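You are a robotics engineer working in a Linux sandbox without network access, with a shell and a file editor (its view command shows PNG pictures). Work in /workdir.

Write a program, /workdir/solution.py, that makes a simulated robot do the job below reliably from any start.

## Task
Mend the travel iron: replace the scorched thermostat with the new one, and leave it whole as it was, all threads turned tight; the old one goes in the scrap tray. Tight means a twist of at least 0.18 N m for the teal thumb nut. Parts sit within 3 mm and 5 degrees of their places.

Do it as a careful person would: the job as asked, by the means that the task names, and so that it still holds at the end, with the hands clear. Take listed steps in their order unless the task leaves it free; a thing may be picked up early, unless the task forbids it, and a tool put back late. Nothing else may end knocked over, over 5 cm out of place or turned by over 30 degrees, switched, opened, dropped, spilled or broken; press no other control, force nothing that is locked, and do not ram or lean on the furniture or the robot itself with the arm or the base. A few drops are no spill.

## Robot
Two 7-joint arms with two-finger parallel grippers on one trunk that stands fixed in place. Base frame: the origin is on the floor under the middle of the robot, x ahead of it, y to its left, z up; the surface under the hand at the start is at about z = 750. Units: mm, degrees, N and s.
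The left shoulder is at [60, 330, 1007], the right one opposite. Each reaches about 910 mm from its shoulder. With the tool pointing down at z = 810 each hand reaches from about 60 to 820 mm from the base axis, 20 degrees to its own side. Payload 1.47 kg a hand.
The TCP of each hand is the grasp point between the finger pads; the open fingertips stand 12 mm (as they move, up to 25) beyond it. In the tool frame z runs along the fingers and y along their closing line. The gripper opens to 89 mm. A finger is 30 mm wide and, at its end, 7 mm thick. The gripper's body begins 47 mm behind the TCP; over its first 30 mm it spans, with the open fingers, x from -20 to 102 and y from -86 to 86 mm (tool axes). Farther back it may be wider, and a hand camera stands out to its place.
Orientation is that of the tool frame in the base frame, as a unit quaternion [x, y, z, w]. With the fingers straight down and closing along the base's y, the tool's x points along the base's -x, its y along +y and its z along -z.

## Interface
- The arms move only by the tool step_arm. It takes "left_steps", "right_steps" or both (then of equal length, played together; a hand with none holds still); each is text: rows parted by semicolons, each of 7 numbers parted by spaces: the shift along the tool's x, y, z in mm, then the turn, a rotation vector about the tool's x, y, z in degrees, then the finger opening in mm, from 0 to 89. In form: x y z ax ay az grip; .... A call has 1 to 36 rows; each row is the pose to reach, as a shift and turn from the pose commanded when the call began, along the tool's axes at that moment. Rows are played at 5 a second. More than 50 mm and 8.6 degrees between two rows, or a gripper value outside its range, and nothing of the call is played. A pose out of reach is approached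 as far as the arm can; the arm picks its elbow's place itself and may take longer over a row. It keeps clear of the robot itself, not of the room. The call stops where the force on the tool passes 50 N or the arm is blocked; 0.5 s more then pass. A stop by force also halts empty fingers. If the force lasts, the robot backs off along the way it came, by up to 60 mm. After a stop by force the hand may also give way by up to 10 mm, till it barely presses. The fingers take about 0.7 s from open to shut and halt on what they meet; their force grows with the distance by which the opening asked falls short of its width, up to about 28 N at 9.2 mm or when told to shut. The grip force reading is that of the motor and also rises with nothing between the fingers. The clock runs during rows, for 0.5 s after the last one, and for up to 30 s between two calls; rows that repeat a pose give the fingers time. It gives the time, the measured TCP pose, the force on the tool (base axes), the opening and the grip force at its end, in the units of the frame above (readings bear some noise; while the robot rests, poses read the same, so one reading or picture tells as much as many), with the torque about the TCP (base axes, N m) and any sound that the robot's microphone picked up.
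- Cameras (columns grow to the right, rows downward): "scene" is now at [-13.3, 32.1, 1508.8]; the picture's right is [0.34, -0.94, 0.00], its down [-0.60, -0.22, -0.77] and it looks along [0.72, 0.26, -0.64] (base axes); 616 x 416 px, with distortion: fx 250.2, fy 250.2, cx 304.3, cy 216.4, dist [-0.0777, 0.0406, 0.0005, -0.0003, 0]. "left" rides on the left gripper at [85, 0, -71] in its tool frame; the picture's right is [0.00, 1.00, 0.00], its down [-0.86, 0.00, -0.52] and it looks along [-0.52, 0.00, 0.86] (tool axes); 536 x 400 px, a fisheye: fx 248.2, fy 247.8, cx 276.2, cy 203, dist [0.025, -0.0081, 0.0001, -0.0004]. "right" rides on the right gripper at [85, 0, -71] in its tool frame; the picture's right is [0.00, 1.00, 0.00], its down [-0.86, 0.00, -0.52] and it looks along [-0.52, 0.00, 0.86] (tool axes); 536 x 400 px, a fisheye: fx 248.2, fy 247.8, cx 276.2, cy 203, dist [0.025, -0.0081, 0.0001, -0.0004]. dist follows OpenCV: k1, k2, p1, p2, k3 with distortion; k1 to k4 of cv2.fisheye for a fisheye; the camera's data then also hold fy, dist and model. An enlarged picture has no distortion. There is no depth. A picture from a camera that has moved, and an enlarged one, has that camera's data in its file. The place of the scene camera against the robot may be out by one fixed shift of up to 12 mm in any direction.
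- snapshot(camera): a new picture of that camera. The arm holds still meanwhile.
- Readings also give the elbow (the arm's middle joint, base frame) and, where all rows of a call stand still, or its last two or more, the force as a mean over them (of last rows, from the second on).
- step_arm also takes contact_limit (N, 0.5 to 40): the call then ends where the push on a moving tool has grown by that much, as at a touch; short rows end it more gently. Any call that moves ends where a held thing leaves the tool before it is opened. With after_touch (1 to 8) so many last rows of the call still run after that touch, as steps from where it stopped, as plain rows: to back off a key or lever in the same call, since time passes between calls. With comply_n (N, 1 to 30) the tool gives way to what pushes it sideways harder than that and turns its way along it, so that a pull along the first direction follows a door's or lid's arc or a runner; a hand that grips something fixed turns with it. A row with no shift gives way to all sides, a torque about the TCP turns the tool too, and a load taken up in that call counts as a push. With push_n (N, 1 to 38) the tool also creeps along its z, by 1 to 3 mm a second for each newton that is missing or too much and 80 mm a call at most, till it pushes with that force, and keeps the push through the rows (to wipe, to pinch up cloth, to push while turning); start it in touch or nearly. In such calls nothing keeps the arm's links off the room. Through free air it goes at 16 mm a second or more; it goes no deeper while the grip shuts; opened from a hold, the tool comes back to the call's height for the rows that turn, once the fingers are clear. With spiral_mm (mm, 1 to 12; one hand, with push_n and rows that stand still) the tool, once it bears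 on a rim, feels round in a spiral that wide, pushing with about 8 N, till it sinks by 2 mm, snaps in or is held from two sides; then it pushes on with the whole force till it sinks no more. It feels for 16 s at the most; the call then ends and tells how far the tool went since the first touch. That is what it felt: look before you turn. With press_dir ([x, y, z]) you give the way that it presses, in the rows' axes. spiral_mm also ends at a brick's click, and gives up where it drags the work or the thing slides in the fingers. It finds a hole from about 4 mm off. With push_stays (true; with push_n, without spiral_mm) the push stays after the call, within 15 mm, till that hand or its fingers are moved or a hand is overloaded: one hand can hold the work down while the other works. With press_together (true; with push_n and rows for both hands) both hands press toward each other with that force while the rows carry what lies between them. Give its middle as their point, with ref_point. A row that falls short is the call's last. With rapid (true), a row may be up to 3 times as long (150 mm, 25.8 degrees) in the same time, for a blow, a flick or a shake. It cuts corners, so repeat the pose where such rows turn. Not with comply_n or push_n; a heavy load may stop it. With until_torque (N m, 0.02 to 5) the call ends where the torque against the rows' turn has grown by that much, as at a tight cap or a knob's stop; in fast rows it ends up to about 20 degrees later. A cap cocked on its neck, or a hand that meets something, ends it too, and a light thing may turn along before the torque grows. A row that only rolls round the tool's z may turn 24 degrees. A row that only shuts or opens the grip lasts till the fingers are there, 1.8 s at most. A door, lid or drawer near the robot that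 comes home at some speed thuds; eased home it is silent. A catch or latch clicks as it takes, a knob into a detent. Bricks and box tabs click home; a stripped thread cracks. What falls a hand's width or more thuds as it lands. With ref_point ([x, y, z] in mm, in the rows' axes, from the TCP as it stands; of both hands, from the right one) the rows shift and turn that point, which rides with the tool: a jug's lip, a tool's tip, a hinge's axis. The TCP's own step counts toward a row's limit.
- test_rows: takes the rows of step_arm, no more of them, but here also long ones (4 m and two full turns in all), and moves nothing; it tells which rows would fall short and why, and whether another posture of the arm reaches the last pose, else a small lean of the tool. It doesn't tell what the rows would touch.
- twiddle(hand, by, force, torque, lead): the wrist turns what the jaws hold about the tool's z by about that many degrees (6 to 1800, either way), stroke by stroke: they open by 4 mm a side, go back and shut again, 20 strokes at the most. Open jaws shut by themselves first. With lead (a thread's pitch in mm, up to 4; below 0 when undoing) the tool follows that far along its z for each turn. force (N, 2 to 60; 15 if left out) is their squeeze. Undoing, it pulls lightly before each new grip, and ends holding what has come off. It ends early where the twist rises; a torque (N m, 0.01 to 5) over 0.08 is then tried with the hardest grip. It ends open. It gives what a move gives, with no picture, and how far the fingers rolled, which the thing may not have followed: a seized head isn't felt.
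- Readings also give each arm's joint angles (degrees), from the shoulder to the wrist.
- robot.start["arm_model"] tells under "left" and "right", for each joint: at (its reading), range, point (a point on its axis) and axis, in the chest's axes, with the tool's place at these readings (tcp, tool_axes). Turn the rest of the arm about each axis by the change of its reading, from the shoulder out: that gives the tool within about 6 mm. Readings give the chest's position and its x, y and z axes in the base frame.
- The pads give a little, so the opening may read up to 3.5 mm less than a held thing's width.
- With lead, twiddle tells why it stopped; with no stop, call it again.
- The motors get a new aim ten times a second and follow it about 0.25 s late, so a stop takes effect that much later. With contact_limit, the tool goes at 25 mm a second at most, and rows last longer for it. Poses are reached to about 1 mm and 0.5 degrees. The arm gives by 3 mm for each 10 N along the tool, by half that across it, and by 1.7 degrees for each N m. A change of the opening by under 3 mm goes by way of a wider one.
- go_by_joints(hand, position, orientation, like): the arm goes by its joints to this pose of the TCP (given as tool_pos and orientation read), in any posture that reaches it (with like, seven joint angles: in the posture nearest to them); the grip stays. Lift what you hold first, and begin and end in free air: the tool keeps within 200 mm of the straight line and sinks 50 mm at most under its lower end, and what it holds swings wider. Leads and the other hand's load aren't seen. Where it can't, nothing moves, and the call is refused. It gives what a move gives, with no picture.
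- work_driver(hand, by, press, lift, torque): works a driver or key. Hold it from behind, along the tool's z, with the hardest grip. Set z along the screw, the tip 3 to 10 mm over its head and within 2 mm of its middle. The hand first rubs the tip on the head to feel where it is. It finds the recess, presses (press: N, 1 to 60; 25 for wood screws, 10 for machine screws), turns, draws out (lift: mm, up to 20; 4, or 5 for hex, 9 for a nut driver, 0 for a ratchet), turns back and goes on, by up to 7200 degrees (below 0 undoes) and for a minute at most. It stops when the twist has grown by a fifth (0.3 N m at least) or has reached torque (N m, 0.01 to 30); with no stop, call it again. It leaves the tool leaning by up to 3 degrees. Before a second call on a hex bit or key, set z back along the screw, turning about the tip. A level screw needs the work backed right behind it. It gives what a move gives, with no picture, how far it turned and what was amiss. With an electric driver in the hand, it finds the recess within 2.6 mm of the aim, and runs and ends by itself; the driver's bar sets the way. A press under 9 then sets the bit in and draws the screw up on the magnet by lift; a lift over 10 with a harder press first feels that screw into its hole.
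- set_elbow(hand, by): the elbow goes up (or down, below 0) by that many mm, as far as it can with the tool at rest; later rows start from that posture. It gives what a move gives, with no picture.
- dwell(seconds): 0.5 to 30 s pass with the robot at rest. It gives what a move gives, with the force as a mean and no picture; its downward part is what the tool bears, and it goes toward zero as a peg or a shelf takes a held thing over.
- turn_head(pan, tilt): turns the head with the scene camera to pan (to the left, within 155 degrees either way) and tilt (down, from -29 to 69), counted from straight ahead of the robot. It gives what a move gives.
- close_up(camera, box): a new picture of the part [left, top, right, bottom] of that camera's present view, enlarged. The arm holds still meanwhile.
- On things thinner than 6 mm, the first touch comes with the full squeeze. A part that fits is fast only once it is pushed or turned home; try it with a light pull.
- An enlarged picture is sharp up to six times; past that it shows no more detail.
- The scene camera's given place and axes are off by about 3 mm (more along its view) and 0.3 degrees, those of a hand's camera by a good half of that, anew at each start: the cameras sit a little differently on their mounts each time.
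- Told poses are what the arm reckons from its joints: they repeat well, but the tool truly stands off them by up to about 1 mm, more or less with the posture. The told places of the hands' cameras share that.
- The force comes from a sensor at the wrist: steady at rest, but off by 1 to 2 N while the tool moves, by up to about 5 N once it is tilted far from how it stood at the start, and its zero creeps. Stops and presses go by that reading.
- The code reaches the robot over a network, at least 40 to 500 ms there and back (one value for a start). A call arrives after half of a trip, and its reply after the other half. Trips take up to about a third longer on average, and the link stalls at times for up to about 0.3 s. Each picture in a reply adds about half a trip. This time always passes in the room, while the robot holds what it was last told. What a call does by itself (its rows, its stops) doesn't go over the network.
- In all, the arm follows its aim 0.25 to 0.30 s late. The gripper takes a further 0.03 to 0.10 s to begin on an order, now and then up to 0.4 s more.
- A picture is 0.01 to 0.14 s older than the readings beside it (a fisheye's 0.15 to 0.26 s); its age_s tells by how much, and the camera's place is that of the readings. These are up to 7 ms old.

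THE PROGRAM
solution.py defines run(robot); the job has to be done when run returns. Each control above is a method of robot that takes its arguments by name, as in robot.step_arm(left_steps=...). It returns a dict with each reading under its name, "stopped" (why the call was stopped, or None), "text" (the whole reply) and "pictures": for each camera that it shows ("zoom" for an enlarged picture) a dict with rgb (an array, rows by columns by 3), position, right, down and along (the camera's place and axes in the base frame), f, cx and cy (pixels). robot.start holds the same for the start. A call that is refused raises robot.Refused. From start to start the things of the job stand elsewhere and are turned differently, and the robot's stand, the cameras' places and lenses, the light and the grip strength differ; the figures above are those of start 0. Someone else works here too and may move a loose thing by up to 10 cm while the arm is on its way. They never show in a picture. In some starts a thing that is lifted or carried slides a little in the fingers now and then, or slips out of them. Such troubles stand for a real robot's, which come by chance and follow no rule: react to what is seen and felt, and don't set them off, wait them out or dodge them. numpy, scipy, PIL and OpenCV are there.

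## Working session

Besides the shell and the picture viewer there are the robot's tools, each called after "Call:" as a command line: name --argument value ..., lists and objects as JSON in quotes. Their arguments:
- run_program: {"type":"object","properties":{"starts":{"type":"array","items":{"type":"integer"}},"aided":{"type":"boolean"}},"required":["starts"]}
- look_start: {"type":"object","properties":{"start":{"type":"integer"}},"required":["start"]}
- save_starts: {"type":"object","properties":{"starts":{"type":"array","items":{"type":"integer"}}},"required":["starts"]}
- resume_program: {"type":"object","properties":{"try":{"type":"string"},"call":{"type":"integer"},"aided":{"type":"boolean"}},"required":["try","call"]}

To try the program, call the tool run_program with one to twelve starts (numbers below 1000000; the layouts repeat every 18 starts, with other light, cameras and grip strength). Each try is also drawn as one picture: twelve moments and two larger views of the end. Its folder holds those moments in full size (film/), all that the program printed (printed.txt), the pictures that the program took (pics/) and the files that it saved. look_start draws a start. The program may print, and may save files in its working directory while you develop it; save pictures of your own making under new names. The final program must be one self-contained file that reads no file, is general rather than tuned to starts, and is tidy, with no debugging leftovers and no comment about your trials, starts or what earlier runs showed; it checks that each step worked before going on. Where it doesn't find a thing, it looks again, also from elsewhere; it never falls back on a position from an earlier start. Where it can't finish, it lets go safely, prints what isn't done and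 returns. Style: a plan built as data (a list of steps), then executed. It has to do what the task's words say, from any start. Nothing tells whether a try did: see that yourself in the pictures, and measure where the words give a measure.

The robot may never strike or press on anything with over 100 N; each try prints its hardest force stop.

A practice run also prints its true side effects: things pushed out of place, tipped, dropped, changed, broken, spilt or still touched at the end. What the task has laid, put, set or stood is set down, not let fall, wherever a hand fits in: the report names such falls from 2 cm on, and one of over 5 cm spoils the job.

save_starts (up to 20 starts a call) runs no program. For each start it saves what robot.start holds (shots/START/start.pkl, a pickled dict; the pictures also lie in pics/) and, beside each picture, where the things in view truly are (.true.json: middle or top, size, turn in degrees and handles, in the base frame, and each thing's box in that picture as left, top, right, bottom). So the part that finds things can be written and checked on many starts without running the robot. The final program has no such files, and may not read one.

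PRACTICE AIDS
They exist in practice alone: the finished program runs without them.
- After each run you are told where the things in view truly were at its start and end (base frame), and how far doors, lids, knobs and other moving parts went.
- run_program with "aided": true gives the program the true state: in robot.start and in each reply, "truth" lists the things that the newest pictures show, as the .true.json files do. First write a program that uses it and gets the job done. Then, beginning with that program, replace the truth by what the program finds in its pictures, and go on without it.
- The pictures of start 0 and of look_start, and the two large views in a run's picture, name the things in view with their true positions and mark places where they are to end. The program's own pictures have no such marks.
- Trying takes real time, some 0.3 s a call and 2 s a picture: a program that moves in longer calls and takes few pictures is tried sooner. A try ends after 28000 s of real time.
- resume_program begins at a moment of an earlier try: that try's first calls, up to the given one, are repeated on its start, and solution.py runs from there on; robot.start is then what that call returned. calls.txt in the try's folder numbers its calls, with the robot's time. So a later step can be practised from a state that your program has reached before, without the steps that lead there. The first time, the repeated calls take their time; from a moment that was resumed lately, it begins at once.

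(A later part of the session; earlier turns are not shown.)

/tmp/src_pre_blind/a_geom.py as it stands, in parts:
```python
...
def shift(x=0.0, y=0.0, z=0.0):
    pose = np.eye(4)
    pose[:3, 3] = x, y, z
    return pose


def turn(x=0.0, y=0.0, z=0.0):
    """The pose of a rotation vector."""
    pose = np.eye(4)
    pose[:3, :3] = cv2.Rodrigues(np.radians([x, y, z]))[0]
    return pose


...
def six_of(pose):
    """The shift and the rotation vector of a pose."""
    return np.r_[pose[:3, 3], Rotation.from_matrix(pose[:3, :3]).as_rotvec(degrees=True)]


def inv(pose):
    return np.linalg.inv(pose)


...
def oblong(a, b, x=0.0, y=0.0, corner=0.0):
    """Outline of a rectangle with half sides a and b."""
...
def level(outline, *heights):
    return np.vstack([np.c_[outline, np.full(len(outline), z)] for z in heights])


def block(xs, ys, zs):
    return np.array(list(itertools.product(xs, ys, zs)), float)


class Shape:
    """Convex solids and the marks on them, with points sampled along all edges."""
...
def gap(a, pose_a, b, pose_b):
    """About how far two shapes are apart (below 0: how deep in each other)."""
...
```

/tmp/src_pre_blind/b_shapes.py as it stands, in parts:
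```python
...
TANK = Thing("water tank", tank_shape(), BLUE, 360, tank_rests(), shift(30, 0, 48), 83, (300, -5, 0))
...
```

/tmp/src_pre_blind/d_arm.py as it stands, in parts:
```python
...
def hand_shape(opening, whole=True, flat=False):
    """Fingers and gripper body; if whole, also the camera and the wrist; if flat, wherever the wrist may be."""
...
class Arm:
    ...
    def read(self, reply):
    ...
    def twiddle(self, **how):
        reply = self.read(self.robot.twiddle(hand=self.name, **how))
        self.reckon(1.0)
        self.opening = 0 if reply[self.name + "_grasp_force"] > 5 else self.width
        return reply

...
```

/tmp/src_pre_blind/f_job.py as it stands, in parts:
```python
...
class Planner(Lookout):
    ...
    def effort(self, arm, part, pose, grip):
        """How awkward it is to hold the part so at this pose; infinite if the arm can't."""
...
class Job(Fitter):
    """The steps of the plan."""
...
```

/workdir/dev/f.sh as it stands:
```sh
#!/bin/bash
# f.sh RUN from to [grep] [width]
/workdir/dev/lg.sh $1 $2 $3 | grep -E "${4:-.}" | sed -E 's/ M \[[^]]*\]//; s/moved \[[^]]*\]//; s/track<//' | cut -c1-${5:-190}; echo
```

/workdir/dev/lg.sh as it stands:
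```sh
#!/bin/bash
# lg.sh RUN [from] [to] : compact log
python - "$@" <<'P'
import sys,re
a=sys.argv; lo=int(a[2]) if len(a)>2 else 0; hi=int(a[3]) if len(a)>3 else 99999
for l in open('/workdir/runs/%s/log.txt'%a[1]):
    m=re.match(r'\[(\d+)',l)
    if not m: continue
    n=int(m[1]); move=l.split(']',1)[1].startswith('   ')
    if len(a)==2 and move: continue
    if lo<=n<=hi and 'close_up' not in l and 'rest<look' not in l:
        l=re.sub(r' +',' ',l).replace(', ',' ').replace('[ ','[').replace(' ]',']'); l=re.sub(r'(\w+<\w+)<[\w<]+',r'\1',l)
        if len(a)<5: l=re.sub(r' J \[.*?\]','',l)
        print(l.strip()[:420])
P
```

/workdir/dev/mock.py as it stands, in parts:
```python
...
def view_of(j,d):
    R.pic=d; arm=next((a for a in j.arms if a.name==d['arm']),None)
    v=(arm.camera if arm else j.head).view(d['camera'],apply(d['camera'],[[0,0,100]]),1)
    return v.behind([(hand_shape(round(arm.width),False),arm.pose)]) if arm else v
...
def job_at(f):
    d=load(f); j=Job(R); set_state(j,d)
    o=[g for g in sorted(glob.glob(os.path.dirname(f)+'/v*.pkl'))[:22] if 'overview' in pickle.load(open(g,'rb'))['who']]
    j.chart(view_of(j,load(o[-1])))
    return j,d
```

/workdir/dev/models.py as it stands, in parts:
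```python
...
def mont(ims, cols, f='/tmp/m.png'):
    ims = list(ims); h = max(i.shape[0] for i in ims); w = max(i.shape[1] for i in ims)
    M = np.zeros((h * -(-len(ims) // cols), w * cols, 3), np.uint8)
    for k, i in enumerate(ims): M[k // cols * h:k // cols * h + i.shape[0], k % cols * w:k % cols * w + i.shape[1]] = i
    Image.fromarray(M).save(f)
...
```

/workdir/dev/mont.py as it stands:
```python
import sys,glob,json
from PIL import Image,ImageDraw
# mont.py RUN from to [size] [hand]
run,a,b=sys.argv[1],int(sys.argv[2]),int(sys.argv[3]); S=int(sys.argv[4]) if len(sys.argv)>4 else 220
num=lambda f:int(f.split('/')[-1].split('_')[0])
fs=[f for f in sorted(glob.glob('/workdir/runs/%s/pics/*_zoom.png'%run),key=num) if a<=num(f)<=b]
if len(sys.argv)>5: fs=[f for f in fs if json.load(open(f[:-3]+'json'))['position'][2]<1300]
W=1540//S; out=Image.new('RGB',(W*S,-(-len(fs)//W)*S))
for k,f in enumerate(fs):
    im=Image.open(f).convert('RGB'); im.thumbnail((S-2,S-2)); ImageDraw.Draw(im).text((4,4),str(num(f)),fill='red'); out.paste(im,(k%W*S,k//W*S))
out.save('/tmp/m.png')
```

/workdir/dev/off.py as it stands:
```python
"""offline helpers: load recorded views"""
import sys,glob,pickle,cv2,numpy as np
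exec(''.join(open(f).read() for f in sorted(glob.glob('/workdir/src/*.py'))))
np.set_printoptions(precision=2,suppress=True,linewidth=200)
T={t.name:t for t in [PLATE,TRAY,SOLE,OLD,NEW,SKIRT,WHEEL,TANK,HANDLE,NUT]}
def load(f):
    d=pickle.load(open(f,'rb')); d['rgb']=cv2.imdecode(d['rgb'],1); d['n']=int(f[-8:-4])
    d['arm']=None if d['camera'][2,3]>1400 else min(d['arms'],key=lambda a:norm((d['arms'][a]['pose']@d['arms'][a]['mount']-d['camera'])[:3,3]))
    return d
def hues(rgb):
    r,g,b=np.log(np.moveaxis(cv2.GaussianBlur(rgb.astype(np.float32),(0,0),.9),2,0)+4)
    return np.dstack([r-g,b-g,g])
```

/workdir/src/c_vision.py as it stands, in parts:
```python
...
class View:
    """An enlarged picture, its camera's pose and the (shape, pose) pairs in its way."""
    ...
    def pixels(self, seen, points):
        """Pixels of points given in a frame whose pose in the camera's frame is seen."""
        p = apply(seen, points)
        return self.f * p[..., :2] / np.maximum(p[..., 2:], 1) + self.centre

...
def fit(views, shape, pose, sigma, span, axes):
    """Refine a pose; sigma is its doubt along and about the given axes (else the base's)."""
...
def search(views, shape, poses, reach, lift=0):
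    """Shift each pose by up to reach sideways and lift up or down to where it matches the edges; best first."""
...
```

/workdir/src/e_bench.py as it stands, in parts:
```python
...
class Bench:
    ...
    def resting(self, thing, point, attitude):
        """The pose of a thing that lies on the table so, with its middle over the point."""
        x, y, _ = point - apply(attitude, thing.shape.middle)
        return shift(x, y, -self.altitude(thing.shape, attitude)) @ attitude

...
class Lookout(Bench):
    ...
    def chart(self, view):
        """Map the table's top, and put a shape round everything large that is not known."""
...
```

View /tmp/m1.png

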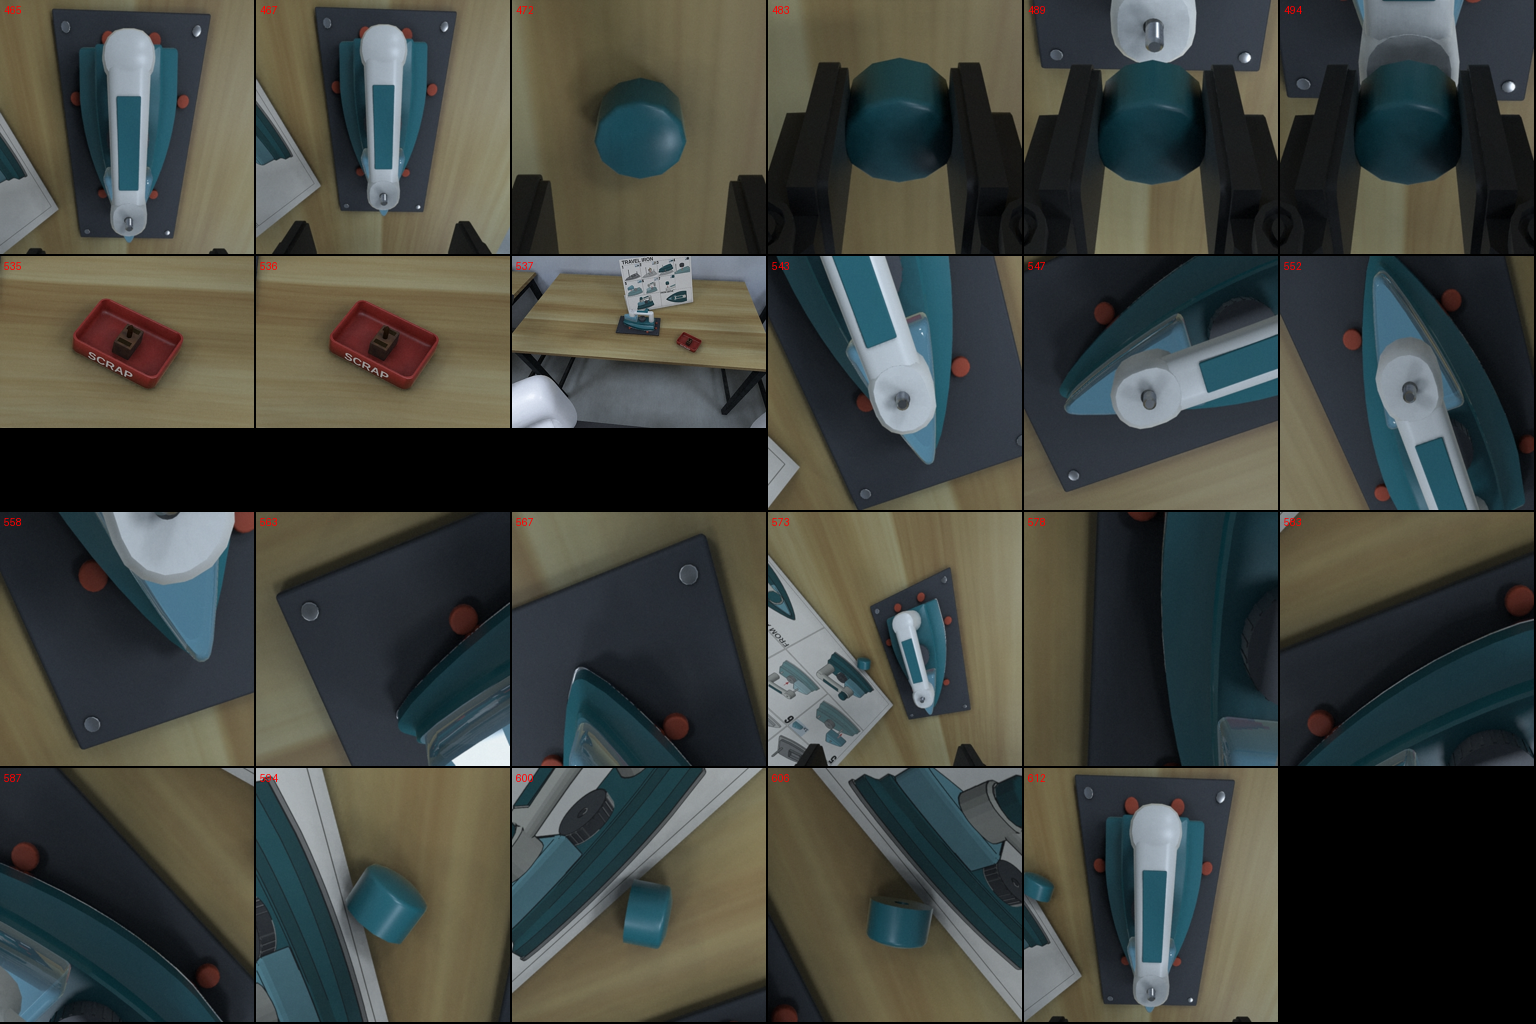

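View /tmp/m2.png

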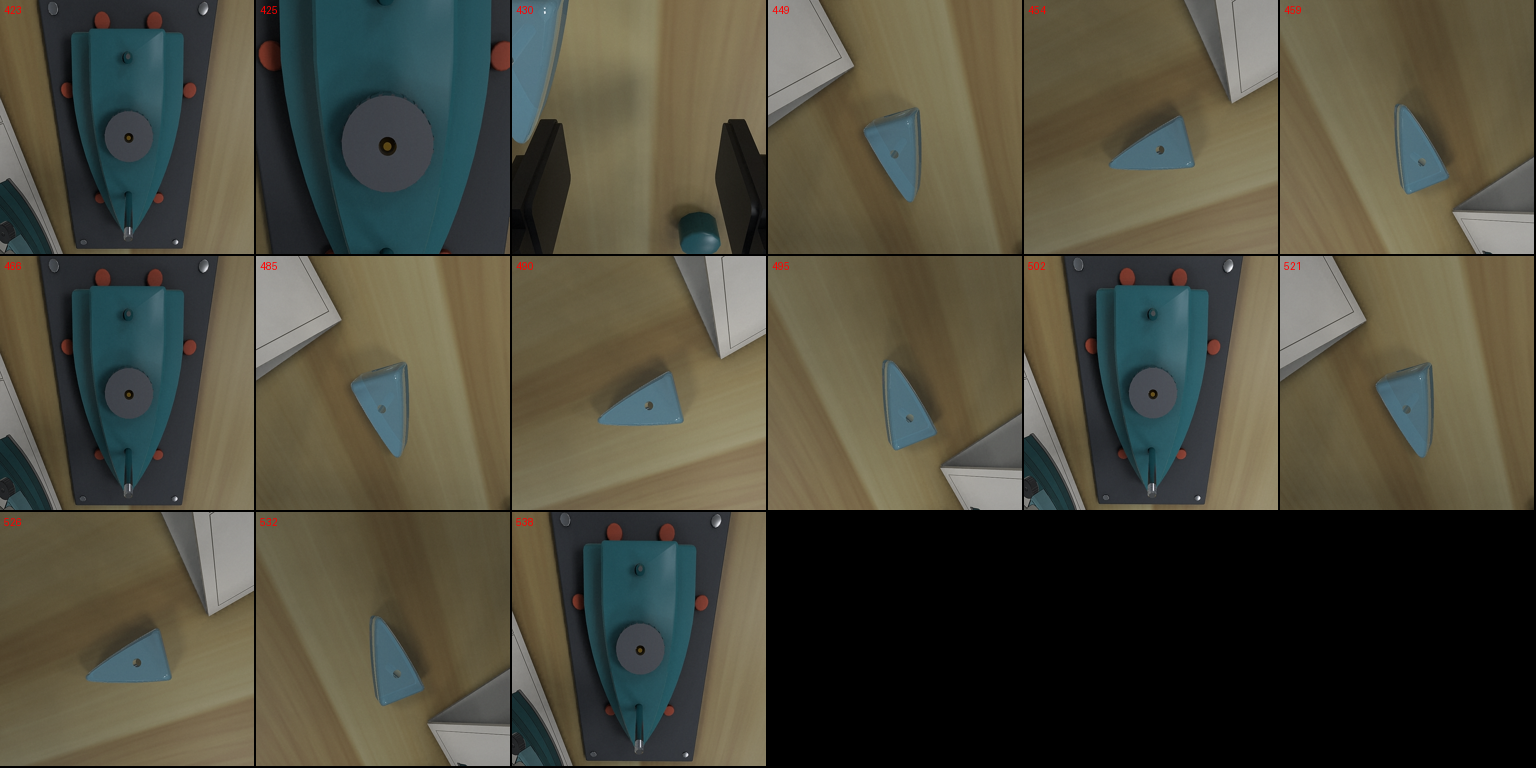

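```bash
cd /workdir && python - <<'E'
import glob,re
for f in sorted(glob.glob('runs/019_*/log.txt')+glob.glob('runs/02[03]_*/log.txt')):
    step=None; out=[]
    for l in open(f):
        if ' STEP ' in l: step=int(l.split('STEP')[1].split()[0])
        if step==14 and 'LOWER thumb' in l:
            m=re.search(r'nut (\w+) off \[([^]]*)\] F \[([^]]*)\]',l); v=[float(x) for x in m[2].split()]
            out.append('%s h %.1f xy %.1f %.1f F %s'%(m[1][0],v[2],v[0],v[1],' '.join(m[3].split())))
        if step==14 and 'twiddle<screw' in l and not any('TW' in o for o in out):
            out.append('TW '+l[l.rfind('['):].strip()[:70])
    print(f.split('/')[1],' | '.join(out))
E
dev/f.sh 023_start39 466 482 . 240; python - <<'E'
import json
for n in (465,472,483,489,494):
    d=json.load(open('/workdir/runs/025_start112/pics/%d_zoom.json'%n)); print(n,d)
E
```

```text
019_start18 T h 5.3 xy -0.3 0.1 F 0.4 -0.2 0.8 | TW ['fingers rolled: 360.0', 'strokes: 4']
019_start19 T h 5.7 xy -0.3 -0.1 F 1.4 0.3 0.8 | TW ['fingers rolled: 360.0', 'strokes: 4']
019_start20 T h 5.6 xy 0.0 0.4 F 0.1 0.3 0.6 | TW ['fingers rolled: 360.0', 'strokes: 4']
019_start21 T h 5.3 xy -0.4 -0.2 F 0.5 -0.1 1.3 | TW ['fingers rolled: 360.0', 'strokes: 4']
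019_start22 T h 5.4 xy -0.2 -0.4 F -0.6 -0.5 -0.3 | TW ['fingers rolled: 360.0', 'strokes: 4']
019_start23 T h 5.6 xy 0.6 -0.4 F 0.3 -0.3 0.4 | TW ['fingers rolled: 360.0', 'strokes: 4']
019_start24 F h 10.4 xy 0.0 -0.2 F -0.1 -0.4 1. | T h 8.9 xy 0.4 -0.2 F -1. -0.1 0. | TW ['fingers rolled: 360.0', 'strokes: 4']
019_start25 T h 5.3 xy 0.4 -0.2 F 0.9 0.1 0.7 | TW ['fingers rolled: 360.0', 'strokes: 4']
019_start26 F h 9.6 xy 0.2 -0.1 F -0.6 0.5 -0.4 | F h 10.2 xy -0.3 -0.3 F -0.9 -0.2 0.4 | T h 5.3 xy 0.8 0.3 F 0.3 -0.9 0.2 | TW ['fingers rolled: 360.0', 'strokes: 4']
019_start27 T h 5.4 xy 0.1 0.3 F 0.2 -0.4 0.3 | TW ['fingers rolled: 360.0', 'strokes: 4']
019_start28 F h 9.6 xy 0.2 -0.4 F -0.3 -0.3 0.4 | T h 5.3 xy 0.2 0.1 F -0.2 -0.2 1. | TW ['fingers rolled: 360.0', 'strokes: 4']
019_start29 T h 5.1 xy 0.5 -0.2 F -0.1 0.6 -0.2 | TW ['fingers rolled: 360.0', 'strokes: 4']
020_start30 T h 5.5 xy 0.5 0.2 F -0.1 -0.1 1. | TW ['fingers rolled: 360.0', 'strokes: 4']
020_start31 T h 5.5 xy 0.0 -0.1 F 0.1 0.1 1. | TW ['fingers rolled: 360.0', 'strokes: 4']
020_start32 T h 5.2 xy 0.4 0.1 F 0. 0.7 1. | TW ['fingers rolled: 360.0', 'strokes: 3']
020_start33 T h 5.4 xy 0.2 0.1 F 0.4 0.1 1. | TW ['fingers rolled: 360.0', 'strokes: 4']
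020_start34 T h 5.5 xy 0.2 -0.7 F 1.6 -0.7 0.7 | TW ['fingers rolled: 360.0', 'strokes: 4']
020_start35 F h 10.3 xy -0.0 -0.1 F 0. 1.7 0.8 | T h 5.7 xy 0.1 0.0 F 0. 0.9 1. | TW ['fingers rolled: 360.0', 'strokes: 4']
020_start44 T h 5.2 xy 0.2 0.2 F 0.2 -0.3 0.6 | TW ['fingers rolled: 360.0', 'strokes: 4']
020_start45 F h 9.8 xy -0.3 -0.0 F -0.1 0.1 0.3 | T h 5.2 xy 0.5 -0.6 F 0.2 0. 0.5 | TW ['fingers rolled: 360.0', 'strokes: 4']
020_start46 T h 5.3 xy -0.2 -0.3 F 0.8 -0.4 -0.4 | TW ['fingers rolled: 360.0', 'strokes: 4']
020_start49 T h 5.6 xy -0.1 -0.5 F -0.5 -0.3 -0.1 | TW ['fingers rolled: 360.0', 'strokes: 4']
020_start50 T h 5.3 xy 0.3 0.1 F 0.1 0.6 0.8 | TW ['fingers rolled: 360.0', 'strokes: 3']
020_start51 
023_start30 T h 5.5 xy 0.2 0.3 F -0.5 0.1 0.7 | TW ['fingers rolled: 360.0', 'strokes: 4']
023_start36 T h 5.3 xy 0.2 -0.2 F 0.2 0.2 0.9 | TW ['fingers rolled: 360.0', 'strokes: 4']
023_start37 T h 5.5 xy 0.2 -0.1 F -0.2 -0.3 0.3 | TW ['fingers rolled: 360.0', 'strokes: 4']
023_start38 T h 9.3 xy -0.3 -0.2 F -1. 0.3 -0.5 | TW ['fingers rolled: 360.0', 'strokes: 4']
023_start39 F h 10.2 xy -0.2 -0.8 F -0.1 -0.3 0.2 | T h 5.3 xy 0.2 0.1 F -0.4 -0.2 -0.3 | TW ['fingers rolled: 360.0', 'strokes: 4']
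023_start40 T h 5.4 xy 0.2 0.0 F -1.2 0.7 0.4 | TW ['fingers rolled: 360.0', 'strokes: 4']
023_start41 T h 5.4 xy 0.0 -0.8 F -0.2 -0.1 0.2 | TW ['fingers rolled: 360.0', 'strokes: 4']
023_start42 T h 5.4 xy 0.6 -0.4 F 0.7 -0.4 0.2 | TW ['fingers rolled: 360.0', 'strokes: 4']
023_start43 T h 5.5 xy 0.5 -0.6 F 0.2 -0.1 1.1 | TW ['fingers rolled: 360.0', 'strokes: 4']
023_start51 F h 9.7 xy 0.3 -0.3 F -0.9 0.3 -0.8 | T h 5.3 xy 0.1 -0.1 F 0.1 0.2 0. | TW ['fingers rolled: 360.0', 'strokes: 4']
023_start53 T h 5.6 xy 0.1 0.2 F 0. 1.3 -1.1 | TW ['fingers rolled: 360.0', 'strokes: 4']
023_start62 T h 5.6 xy 0.0 -0.0 F -0.4 0.3 0.2 | TW ['fingers rolled: 360.0', 'strokes: 4']
[466 815] go<travel l [643.2 184.2 922.3] yaw 91.0 lean 0.2 F [0.2 -0.5 -1.2] w 26.8 g 27.7
[468 816] FIT check_hold nut q 1.00 tint 1.00 n 1/1 mid [643.38 184.61 903.7] yaw 90.7 tilt 1.5  ERR [0.38 1.61 -0.3] yaw 89.0 tilt 0
[468 816] FIT check_hold<hover nut q 1.00 tint 1.00 n 1/1 mid [643.37 184.42 903.85] yaw 90.7 tilt 0.0  ERR [0.37 1.42 -0.15] yaw 89.0 tilt 0
[469 817] go<settle l [643.3 185.4 913.7] yaw 91.0 lean 0.3 F [0.3 -0.3 -0.4] w 26.8 g 27.8
[470 818] rest<settle l [642.9 185.2 913.5] yaw 91.0 lean 0.3 F [0.4 -0.4 -0.9] w 26.8 g 27.9
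[471 819] go<settle l [644.3 184.1 913.2] yaw 91.0 lean 0.3 F [0.3 -0.5 -1.1] w 26.8 g 27.9
[472 820] rest<settle l [644.2 184.2 913.3] yaw 91.0 lean 0.3 F [0.2 -0.4 -1.1] w 26.8 g 28.2
[472 820] HOVER off [-0.44 -0.19 27.69 0. 0. -0.32] hold [0.24 0.06 -27.55 0.08 -0.24 -0.31]
[473 821] feel<lower l [645.0 184.7 896.1] yaw 91.0 lean 0.1 F [-0.4 -0.4 -1.1] w 26.8 g 28.3 {'contact_limit': 3.5} STOP
[475 822] FIT check_hold nut q 1.00 tint 1.00 n 1/1 mid [644.77 184.58 877.01] yaw 90.7 tilt 1.6  ERR [0.77 1.58 -0.99] yaw 89.0 tilt 0
[475 822] FIT check_hold<lower nut q 1.00 tint 1.00 n 1/1 mid [644.77 184.54 877.] yaw 90.7 tilt 0.0  ERR [0.77 1.54 -1.] yaw 89.0 tilt 0
[475 822] LOWER thumb nut False off [-0.23 -0.8 10.24 0. 0. -0.32] F [-0.1 -0.3 0.2]
[476 823] feel<ease_in l [643.9 184.5 898.6] yaw 91.0 lean 0.3 F [0.4 -0.3 -1.0] w 26.8 g 27.8 {'contact_limit': 12}
[477 825] feel<lower l [643.9 184.8 891.0] yaw 91.0 lean 0.4 F [-0.4 -0.2 -0.3] w 26.8 g 27.2 {'contact_limit': 6} STOP
[477 825] LOWER thumb nut True off [0.24 0.06 5.34 -0.08 0.09 -0.32] F [-0.4 -0.2 -0.3]
[478 853] twiddle<screw l [643.4 184.3 889.0] yaw 90.9 lean 0.5 F [0.0 -0.2 -0.8] w 39.1 g 0.1 {'by': 360 'force': 30 'lead': 1.0 'torque': 0.3} ['fingers rolled: 360.0' 'strokes: 4']
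[479 854] feel<screw l [644.4 184.6 887.5] yaw 91.0 lean 0.2 F [0.0 -0.2 -0.7] w 39.1 g 0.1 {'contact_limit': 10}
[480 883] twiddle<screw l [643.7 185.2 886.8] yaw 90.6 lean 0.7 F [0.1 -0.2 -0.8] w 39.1 g 0.1 {'by': 360 'force': 30 'lead': 1.0 'torque': 0.3} ['fingers rolled: 360.0' 'strokes: 4']
[481 884] feel<screw l [643.8 185.1 886.5] yaw 91.2 lean 0.4 F [0.1 -0.1 -0.8] w 39.1 g 0.1 {'contact_limit': 10}
[482 912] twiddle<screw l [643.6 184.5 885.4] yaw 91.0 lean 0.6 F [0.1 -0.3 -0.8] w 39.1 g 0.0 {'by': 360 'force': 30 'lead': 1.0 'torque': 0.3} ['fingers rolled: 360.0' 'strokes: 4']

465 {'position': [697.4, 98.9, 990.4], 'right': [-0.9997, -0.0233, 0.0039], 'down': [-0.018, 0.8574, 0.5143], 'along': [-0.0154, 0.5141, -0.8576], 'f': 419.4, 'cx': 273.1, 'cy': 455.2, 'age_s': 0.212}
472 {'position': [660.2, 465.5, 896.2], 'right': [-1.0, 0.0022, 0.0015], 'down': [0.0026, 0.8563, 0.5165], 'along': [-0.0003, 0.5165, -0.8563], 'f': 1086.5, 'cx': 280.4, 'cy': 263.1, 'age_s': 0.2}
483 {'position': [660.6, 466.4, 895.8], 'right': [-1.0, 0.002, 0.0019], 'down': [0.0027, 0.8564, 0.5165], 'along': [-0.0006, 0.5165, -0.8564], 'f': 992.1, 'cx': 286.8, 'cy': 40.7, 'age_s': 0.22}
489 {'position': [696.7, 99.0, 992.9], 'right': [-0.9998, -0.0221, 0.0034], 'down': [-0.0171, 0.8557, 0.517], 'along': [-0.0143, 0.5169, -0.8559], 'f': 995.0, 'cx': 280.1, 'cy': 45.0, 'age_s': 0.22}
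494 {'position': [697.1, 98.6, 965.5], 'right': [-0.9998, -0.0219, 0.0045], 'down': [-0.0163, 0.8557, 0.5173], 'along': [-0.0152, 0.5172, -0.8558], 'f': 995.0, 'cx': 280.1, 'cy': 45.0, 'age_s': 0.206}
```

```bash
cd /workdir && cat dev/mock.py; grep CHART runs/023_*/log.txt | grep -v "\[\]" | cut -c1-200; python dev/mont.py 025_start120 6 6 900; cp /tmp/m.png /tmp/m1.png
```

```text
exec(open('/workdir/dev/off.py').read())
import time, os
st=pickle.load(open(glob.glob('/workdir/shots/*/start.pkl')[0],'rb'))
class R:
    start=st
    def close_up(camera,box): return dict(pictures=dict(zoom=R.pic))
def view_of(j,d):
    R.pic=d; arm=next((a for a in j.arms if a.name==d['arm']),None)
    v=(arm.camera if arm else j.head).view(d['camera'],apply(d['camera'],[[0,0,100]]),1)
    return v.behind([(hand_shape(round(arm.width),False),arm.pose)]) if arm else v
def set_state(j,d):
    j.table=d['table']; j.poses={T[n]:p for n,p in d['poses'].items()}; j.stack=[T[n] for n in d['stack']]
    if SOLE in j.poses: j.heading=heading(j.poses[SOLE][:3,0])
    for a in j.arms:
        s=d['arms'][a.name]; a.pose=a.aim=s['pose']; a.width=s['width']; a.roll=a.roll_at(a.pose); a.mount=s['mount']; a.load=T.get(s['load']); a.hold=s['hold']
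def job_at(f):
    d=load(f); j=Job(R); set_state(j,d)
    o=[g for g in sorted(glob.glob(os.path.dirname(f)+'/v*.pkl'))[:22] if 'overview' in pickle.load(open(g,'rb'))['who']]
    j.chart(view_of(j,load(o[-1])))
    return j,d
runs/023_start30/log.txt:[5 8] CHART [[[1095.0, -125.0], [750.0, -125.0], [750.0, 360.0], [1095.0, 360.0]]]
runs/023_start30/log.txt:[7 8] CHART [[[1095.0, -125.0], [795.0, -125.0], [795.0, 360.0], [1095.0, 360.0]]]
runs/023_start36/log.txt:[5 8] CHART [[[850.0, -200.0], [850.0, 250.0], [1095.0, 250.0], [1095.0, -200.0]]]
runs/023_start36/log.txt:[7 8] CHART [[[850.0, -200.0], [850.0, 250.0], [1095.0, 250.0], [1095.0, -200.0]]]
runs/023_start37/log.txt:[5 7] CHART [[[860.0, 65.0], [860.0, 500.0], [1095.0, 500.0], [1095.0, 65.0]]]
runs/023_start37/log.txt:[9 7] CHART [[[905.0, 65.0], [905.0, 500.0], [1095.0, 500.0], [1095.0, 65.0]]]
runs/023_start38/log.txt:[5 8] CHART [[[785.0, 110.0], [785.0, 565.0], [1095.0, 565.0], [1095.0, 110.0]]]
runs/023_start38/log.txt:[8 8] CHART [[[835.0, 110.0], [835.0, 565.0], [1095.0, 565.0], [1095.0, 110.0]]]
runs/023_start39/log.txt:[5 7] CHART [[[825.0, 5.0], [825.0, 450.0], [1095.0, 450.0], [1095.0, 5.0]]]
runs/023_start39/log.txt:[7 7] CHART [[[825.0, 5.0], [825.0, 450.0], [1095.0, 450.0], [1095.0, 5.0]]]
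runs/023_start40/log.txt:[5 8] CHART [[[845.0, -160.0], [845.0, 290.0], [1095.0, 290.0], [1095.0, -160.0]]]
runs/023_start40/log.txt:[7 8] CHART [[[870.0, -155.0], [870.0, 290.0], [1095.0, 290.0], [1095.0, -155.0]]]
runs/023_start41/log.txt:[5 7] CHART [[[785.0, -20.0], [785.0, 460.0], [1095.0, 460.0], [1095.0, -20.0]], [[545.0, 145.0], [545.0, 300.0], [715.0, 300.0], [715.0, 145.0]]]
runs/023_start41/log.txt:[7 7] CHART [[[785.0, -20.0], [785.0, 460.0], [1095.0, 460.0], [1095.0, -20.0]]]
runs/023_start42/log.txt:[5 7] CHART [[[1095.0, -220.0], [735.0, -220.0], [735.0, 265.0], [1095.0, 265.0]]]
runs/023_start42/log.txt:[7 7] CHART [[[1095.0, -220.0], [780.0, -220.0], [780.0, 265.0], [1095.0, 265.0]]]
runs/023_start43/log.txt:[5 8] CHART [[[825.0, -100.0], [825.0, 355.0], [1095.0, 355.0], [1095.0, -100.0]], [[540.0, 140.0], [540.0, 305.0], [710.0, 305.0], [710.0, 140.0]]]
runs/023_start43/log.txt:[7 8] CHART [[[825.0, -100.0], [825.0, 355.0], [1095.0, 355.0], [1095.0, -100.0]]]
runs/023_start51/log.txt:[5 7] CHART [[[710.0, -80.0], [710.0, 425.0], [1065.0, 425.0], [1065.0, -80.0]], [[495.0, -25.0], [495.0, 130.0], [665.0, 130.0], [665.0, -25.0]]]
runs/023_start51/log.txt:[7 7] CHART [[[710.0, -80.0], [710.0, 420.0], [1060.0, 420.0], [1060.0, -80.0]]]
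runs/023_start53/log.txt:[5 7] CHART [[[705.0, -270.0], [705.0, 225.0], [1055.0, 225.0], [1055.0, -270.0]], [[485.0, 35.0], [485.0, 185.0], [650.0, 185.0], [650.0, 35.0]]]
runs/023_start53/log.txt:[7 7] CHART [[[705.0, -270.0], [705.0, 225.0], [1055.0, 225.0], [1055.0, -270.0]]]
runs/023_start62/log.txt:[5 7] CHART [[[795.0, -20.0], [795.0, 460.0], [1095.0, 460.0], [1095.0, -20.0]]]
runs/023_start62/log.txt:[7 7] CHART [[[795.0, -20.0], [795.0, 460.0], [1095.0, 460.0], [1095.0, -20.0]]]
```

View /tmp/m1.png

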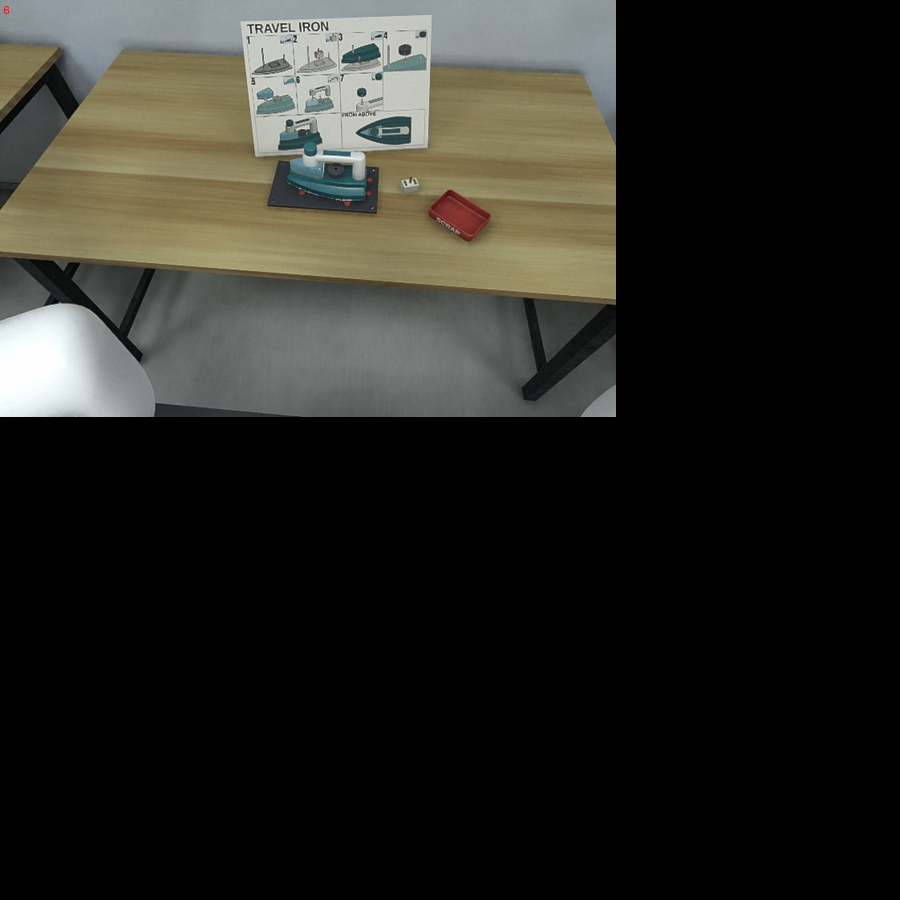

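```bash
cd /workdir
cat dev/off.py; grep -h "twiddle<" runs/019_*/log.txt runs/02[03]_*/log.txt | sed -E 's/.*twiddle<([a-z]+).*strokes: [0-9]+/\1/' | sort | uniq -c
python - <<'E'
import glob,json,re
seen=set()
for f in sorted(glob.glob('shots/*/pics/*.true.json')):
    d=json.load(open(f))
    for t in (d if isinstance(d,list) else d.get('things',d)):
        if 'leaf' in t['name'] and f.split('/')[1] not in seen: seen.add(f.split('/')[1]); print(f.split('/')[1],{k:v for k,v in t.items() if k not in('box','name')})
import collections
H=collections.defaultdict(list)
for f in sorted(glob.glob('runs/019_*/log.txt')+glob.glob('runs/02[03]_*/log.txt')):
    for l in open(f):
        if ' STEP ' in l: step=int(l.split('STEP')[1].split()[0])
        m=re.search(r'LOWER (.*) (True|False) off \[([^]]*)\]',l)
        if m: H[step,m[1],m[2]].append(float(m[3].split()[2]))
for k,v in sorted(H.items()): print(k,len(v),(min(v),max(v)) if k[2]=='True' else sorted(set(round(x) for x in v)))
E
cat > solution.py <<'E'
def run(robot):
    print(robot.start["left_tool_pos"], robot.start["left_width"])
    print([(t["name"], t.get("centre"), t.get("tilt")) for t in robot.snapshot(camera="left")["truth"] if "nut" in t["name"] or "handle" in t["name"]])
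    for k in range(2):
        r = robot.twiddle(hand="left", by=360, force=30, lead=1.0, torque=0.3)
        print(r["left_tool_pos"], r["left_width"], [l for l in r["text"].split("\n") if not l.startswith(("left", "right", "chest", "head", "clock"))])
E
```

```text
"""offline helpers: load recorded views"""
import sys,glob,pickle,cv2,numpy as np
exec(''.join(open(f).read() for f in sorted(glob.glob('/workdir/src/*.py'))))
np.set_printoptions(precision=2,suppress=True,linewidth=200)
T={t.name:t for t in [PLATE,TRAY,SOLE,OLD,NEW,SKIRT,WHEEL,TANK,HANDLE,NUT]}
def load(f):
    d=pickle.load(open(f,'rb')); d['rgb']=cv2.imdecode(d['rgb'],1); d['n']=int(f[-8:-4])
    d['arm']=None if d['camera'][2,3]>1400 else min(d['arms'],key=lambda a:norm((d['arms'][a]['pose']@d['arms'][a]['mount']-d['camera'])[:3,3]))
    return d
def hues(rgb):
    r,g,b=np.log(np.moveaxis(cv2.GaussianBlur(rgb.astype(np.float32),(0,0),.9),2,0)+4)
    return np.dstack([r-g,b-g,g])
     70 screw', 'stopped: the twist at the wrist rose to the torque asked for']
    210 screw']
     36 unscrew', 'stopped: it has come off its thread and is still held']
     72 unscrew']
(2, 'thumb nut', 'True') 36 (-1.17, 0.87)
(3, 'handle', 'True') 36 (-1.6, 0.53)
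(4, 'water tank', 'True') 36 (-0.47, 3.31)
(5, 'heat wheel', 'True') 36 (-0.93, 1.35)
(6, 'skirt', 'True') 36 (-2.27, 0.29)
(7, 'scorched thermostat', 'True') 47 (-1.13, 2.68)
(9, 'new thermostat', 'False') 16 [5, 6, 8, 10]
(9, 'new thermostat', 'True') 42 (-0.58, 1.73)
(10, 'skirt', 'False') 12 [61, 62, 63, 64, 65, 74]
(10, 'skirt', 'True') 36 (-2.6, 0.43)
(11, 'heat wheel', 'True') 36 (-0.97, 2.25)
(12, 'water tank', 'False') 37 [60, 61, 71, 72]
(12, 'water tank', 'True') 35 (-0.05, 1.57)
(13, 'handle', 'False') 34 [9, 10, 14, 27, 28, 29, 38]
(13, 'handle', 'True') 35 (-0.58, 0.89)
(14, 'thumb nut', 'False') 8 [10]
(14, 'thumb nut', 'True') 35 (5.12, 9.28)
```

Call:
resume_program --try "runs/025_start112" --call 459 --aided true

```text
start 112: the program ran to its end; ended at 884 s after 3 calls; force stops 0; side effects: travel iron sole is still touched; picture: runs/026_start112/film.png
truly, at the start (base frame, mm): new thermostat middle [698.0, -103.0, 770.0], turned -28.0 degrees; teal iron skirt middle [693.0, 152.0, 780.0], turned -90.0 degrees; grey heat wheel middle [693.0, 130.0, 805.0], turned -90.0 degrees; blue water tank middle [693.0, 193.0, 814.0], turned -90.0 degrees; white iron handle middle [693.0, 133.0, 828.0], turned -90.0 degrees; teal thumb nut middle [693.0, 182.0, 867.0], turned -90.0 degrees; scrap tray top [586.0, -123.0, 754.0], turned -120.0 degrees; scrap tray middle [586.0, -123.0, 762.0], turned -120.0 degrees
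truly, at the end (base frame, mm): teal iron skirt middle [694.0, 151.0, 780.0], turned -89.0 degrees; grey heat wheel middle [694.0, 129.0, 805.0], turned -88.0 degrees; blue water tank middle [693.0, 192.0, 814.0], turned -89.0 degrees; white iron handle middle [694.0, 133.0, 828.0], turned -89.0 degrees; teal thumb nut middle [779.0, 199.0, 763.0], turned -25.0 degrees; scorched thermostat middle [586.0, -124.0, 774.0], turned -30.0 degrees; scrap tray top [586.0, -123.0, 754.0], turned -120.0 degrees; iron soleplate middle [693.0, 152.0, 813.0], turned -89.0 degrees; leaflet middle [950.0, 66.0, 883.0], turned -70.0 degrees; scrap tray middle [586.0, -123.0, 762.0], turned -120.0 degrees
[694.1, 183.0, 894.4] 26.9
[('white iron handle', [694.0, 132.0, 828.0], 0), ('teal thumb nut', [693.0, 181.0, 876.0], 0)]
[693.2, 181.6, 894.2] 0.0 ['fingers rolled: 100.0', 'strokes: 2', 'stopped: the grip shut on nothing']
[693.3, 181.6, 894.2] 0.0 ['fingers rolled: 0.0', 'strokes: 0', 'stopped: the jaws are shut, and hold nothing']
```

```bash
cd /workdir && cp /tmp/final_v1.py solution.py && cp -r src /tmp/src_v1
```

```text
(no output)
```

```bash
cd /workdir
cat > dev/leaf.py <<'E'
import glob,pickle
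L={}
for r in sorted(glob.glob('/workdir/runs/013_*')+glob.glob('/workdir/runs/019_*')+glob.glob('/workdir/runs/02[03]_*')):
    k=int(r.split('start')[1])%18
    if k in L: continue
    for f in sorted(glob.glob(r+'/v*.pkl')):
        t=pickle.load(open(f,'rb'))['truth']
        if 'leaflet' in t: L[k]=t['leaflet']; break
pickle.dump(L,open('/tmp/leaf.pkl','wb'))
for k in sorted(L): print(k,{a:b for a,b in L[k].items() if a not in('name','box','boxes')})
E
python dev/leaf.py | cut -c1-170
cat > /tmp/r120.py <<'E'
exec(open('/workdir/dev/mock.py').read())
import json
from PIL import Image
f=[f for f in sorted(glob.glob('/workdir/runs/023_start30/v*.pkl')) if (lambda d:'heat wheel' in d['stack'] and 'new thermostat' in d['stack'])(pickle.load(open(f,'rb')))][0]
j,d=job_at(f)
p=json.load(open('/workdir/runs/025_start120/pics/006_zoom.json')); p['rgb']=np.array(Image.open('/workdir/runs/025_start120/pics/006_zoom.png').convert('RGB'))
cam=shift(*p['position']); cam[:3,:3]=np.c_[p['right'],p['down'],p['along']]; p['camera']=cam; p['arm']=None
j.head.wood_seen=0; j.chart(view_of(j,p)); print([c.corners[:4,:2].round().tolist() for c,_ in j.clutter])
j.poses[TANK]=j.resting(TANK,np.array([706,363,766.]),turn(z=87))
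for g in TANK.rests[0].grips:
    tool=j.poses[TANK]@g.pose; print(j.effort(j.arms[0],TANK,j.poses[TANK],g),[round(gap(hand_shape(57),tool,*c),1) for c in j.clutter])
E
python /tmp/r120.py
```

```text
0 {'centre': [934.0, 28.0, 883.0], 'size': [420.0, 193.0, 265.0], 'yaw': -81.0, 'tilt': 0, 'foot_top_z': [750.0, 1015.0]}
1 {'centre': [976.0, 276.0, 883.0], 'size': [420.0, 193.0, 265.0], 'yaw': -91.0, 'tilt': 0, 'foot_top_z': [750.0, 1015.0]}
2 {'centre': [930.0, 298.0, 883.0], 'size': [420.0, 193.0, 265.0], 'yaw': -98.0, 'tilt': 0, 'foot_top_z': [750.0, 1015.0]}
3 {'centre': [914.0, 206.0, 883.0], 'size': [420.0, 193.0, 265.0], 'yaw': -101.0, 'tilt': 0, 'foot_top_z': [750.0, 1015.0]}
4 {'centre': [950.0, 66.0, 883.0], 'size': [420.0, 193.0, 265.0], 'yaw': -70.0, 'tilt': 0, 'foot_top_z': [750.0, 1015.0]}
5 {'centre': [865.0, 182.0, 883.0], 'size': [420.0, 193.0, 265.0], 'yaw': -89.0, 'tilt': 0, 'foot_top_z': [750.0, 1015.0]}
6 {'centre': [854.0, 5.0, 883.0], 'size': [420.0, 193.0, 265.0], 'yaw': -85.0, 'tilt': 0, 'foot_top_z': [750.0, 1015.0]}
7 {'centre': [926.0, 119.0, 883.0], 'size': [420.0, 193.0, 265.0], 'yaw': -74.0, 'tilt': 0, 'foot_top_z': [750.0, 1015.0]}
8 {'centre': [893.0, 192.0, 883.0], 'size': [420.0, 193.0, 265.0], 'yaw': -81.0, 'tilt': 0, 'foot_top_z': [750.0, 1015.0]}
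9 {'centre': [917.0, 194.0, 883.0], 'size': [420.0, 193.0, 265.0], 'yaw': -86.0, 'tilt': 0, 'foot_top_z': [750.0, 1015.0]}
10 {'centre': [749.0, -17.0, 883.0], 'size': [420.0, 193.0, 265.0], 'yaw': -99.0, 'tilt': 0, 'foot_top_z': [750.0, 1015.0]}
11 {'centre': [943.0, 255.0, 883.0], 'size': [420.0, 193.0, 265.0], 'yaw': -102.0, 'tilt': 0, 'foot_top_z': [750.0, 1015.0]}
12 {'centre': [851.0, 91.0, 883.0], 'size': [420.0, 193.0, 265.0], 'yaw': -81.0, 'tilt': 0, 'foot_top_z': [750.0, 1015.0]}
13 {'centre': [995.0, -51.0, 883.0], 'size': [420.0, 193.0, 265.0], 'yaw': -78.0, 'tilt': 0, 'foot_top_z': [750.0, 1015.0]}
14 {'centre': [873.0, 91.0, 883.0], 'size': [420.0, 193.0, 265.0], 'yaw': -84.0, 'tilt': 0, 'foot_top_z': [750.0, 1015.0]}
15 {'centre': [801.0, 134.0, 883.0], 'size': [420.0, 193.0, 265.0], 'yaw': -78.0, 'tilt': 0, 'foot_top_z': [750.0, 1015.0]}
16 {'centre': [993.0, 125.0, 883.0], 'size': [420.0, 193.0, 265.0], 'yaw': -103.0, 'tilt': 0, 'foot_top_z': [750.0, 1015.0]}
17 {'centre': [793.0, -30.0, 883.0], 'size': [420.0, 193.0, 265.0], 'yaw': -88.0, 'tilt': 0, 'foot_top_z': [750.0, 1015.0]}
[[[780.0, -130.0], [780.0, 365.0], [1095.0, 365.0], [1095.0, -130.0]]]
inf [np.float64(-0.7)]
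inf [np.float64(-0.7)]
```

```bash
cd /workdir
cat > /tmp/lf.py <<'E'
exec(open('/workdir/dev/mock.py').read())
import json
from PIL import Image
L=pickle.load(open('/tmp/leaf.pkl','rb'))
def true(k): t=L[k%18]; return shift(*t['centre'][:2],750)@turn(z=t['yaw']+90)
def shape(top): return Shape([np.r_[level(oblong(96.5,210),0),block([top],[-210,210],[265])]],spacing=6.)
views=[]
for r in sorted(glob.glob('/workdir/runs/023_*')):
    fs=sorted(glob.glob(r+'/v*.pkl')); f=[g for g in fs[:30] if 'overview' in pickle.load(open(g,'rb'))['who']][-1]
    j=Job(R); d=load(f); views.append((view_of(j,d),true(int(r.split('start')[1])),d))
for top in (20,35,50,65,80,96):
    s=shape(top); res=[fit([v],s,p,(4,4,0,0,0,3),8,None)+(p,) for v,p,_ in views]
    print(top,np.mean([q for _,q,_ in res]).round(2),np.mean([six_of(inv(p)@f) for f,_,p in res],0))
ims=[]; s=shape(50)
for n in (6,454,459):
    p=json.load(open('/workdir/runs/025_start120/pics/%03d_zoom.json'%n)); p['rgb']=np.array(Image.open('/workdir/runs/025_start120/pics/%03d_zoom.png'%n).convert('RGB'))
    cam=shift(*p['position']); cam[:3,:3]=np.c_[p['right'],p['down'],p['along']]; v=View(p,cam); im=p['rgb'].copy()
    for u in v.pixels(inv(cam)@true(120),s.points).clip(-999,999).astype(int).tolist(): cv2.circle(im,u,1,(255,0,0),-1)
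    ims.append(cv2.resize(im,None,fx=400/im.shape[0],fy=400/im.shape[0])[:400])
Image.fromarray(np.hstack(ims)).save('/tmp/m.png')
E
python /tmp/lf.py
```

```text
20 0.66 [ 5.44  0.91 -0.    0.    0.    0.05]
35 0.79 [ 5.67  0.97  0.    0.    0.   -0.07]
50 0.93 [ 5.46  1.23  0.    0.    0.   -0.  ]
65 0.72 [ 0.29  1.55  0.   -0.   -0.   -0.07]
80 0.65 [ 4.68  1.58  0.   -0.    0.   -0.1 ]
96 0.65 [ 5.23  0.88  0.   -0.   -0.    0.08]
```

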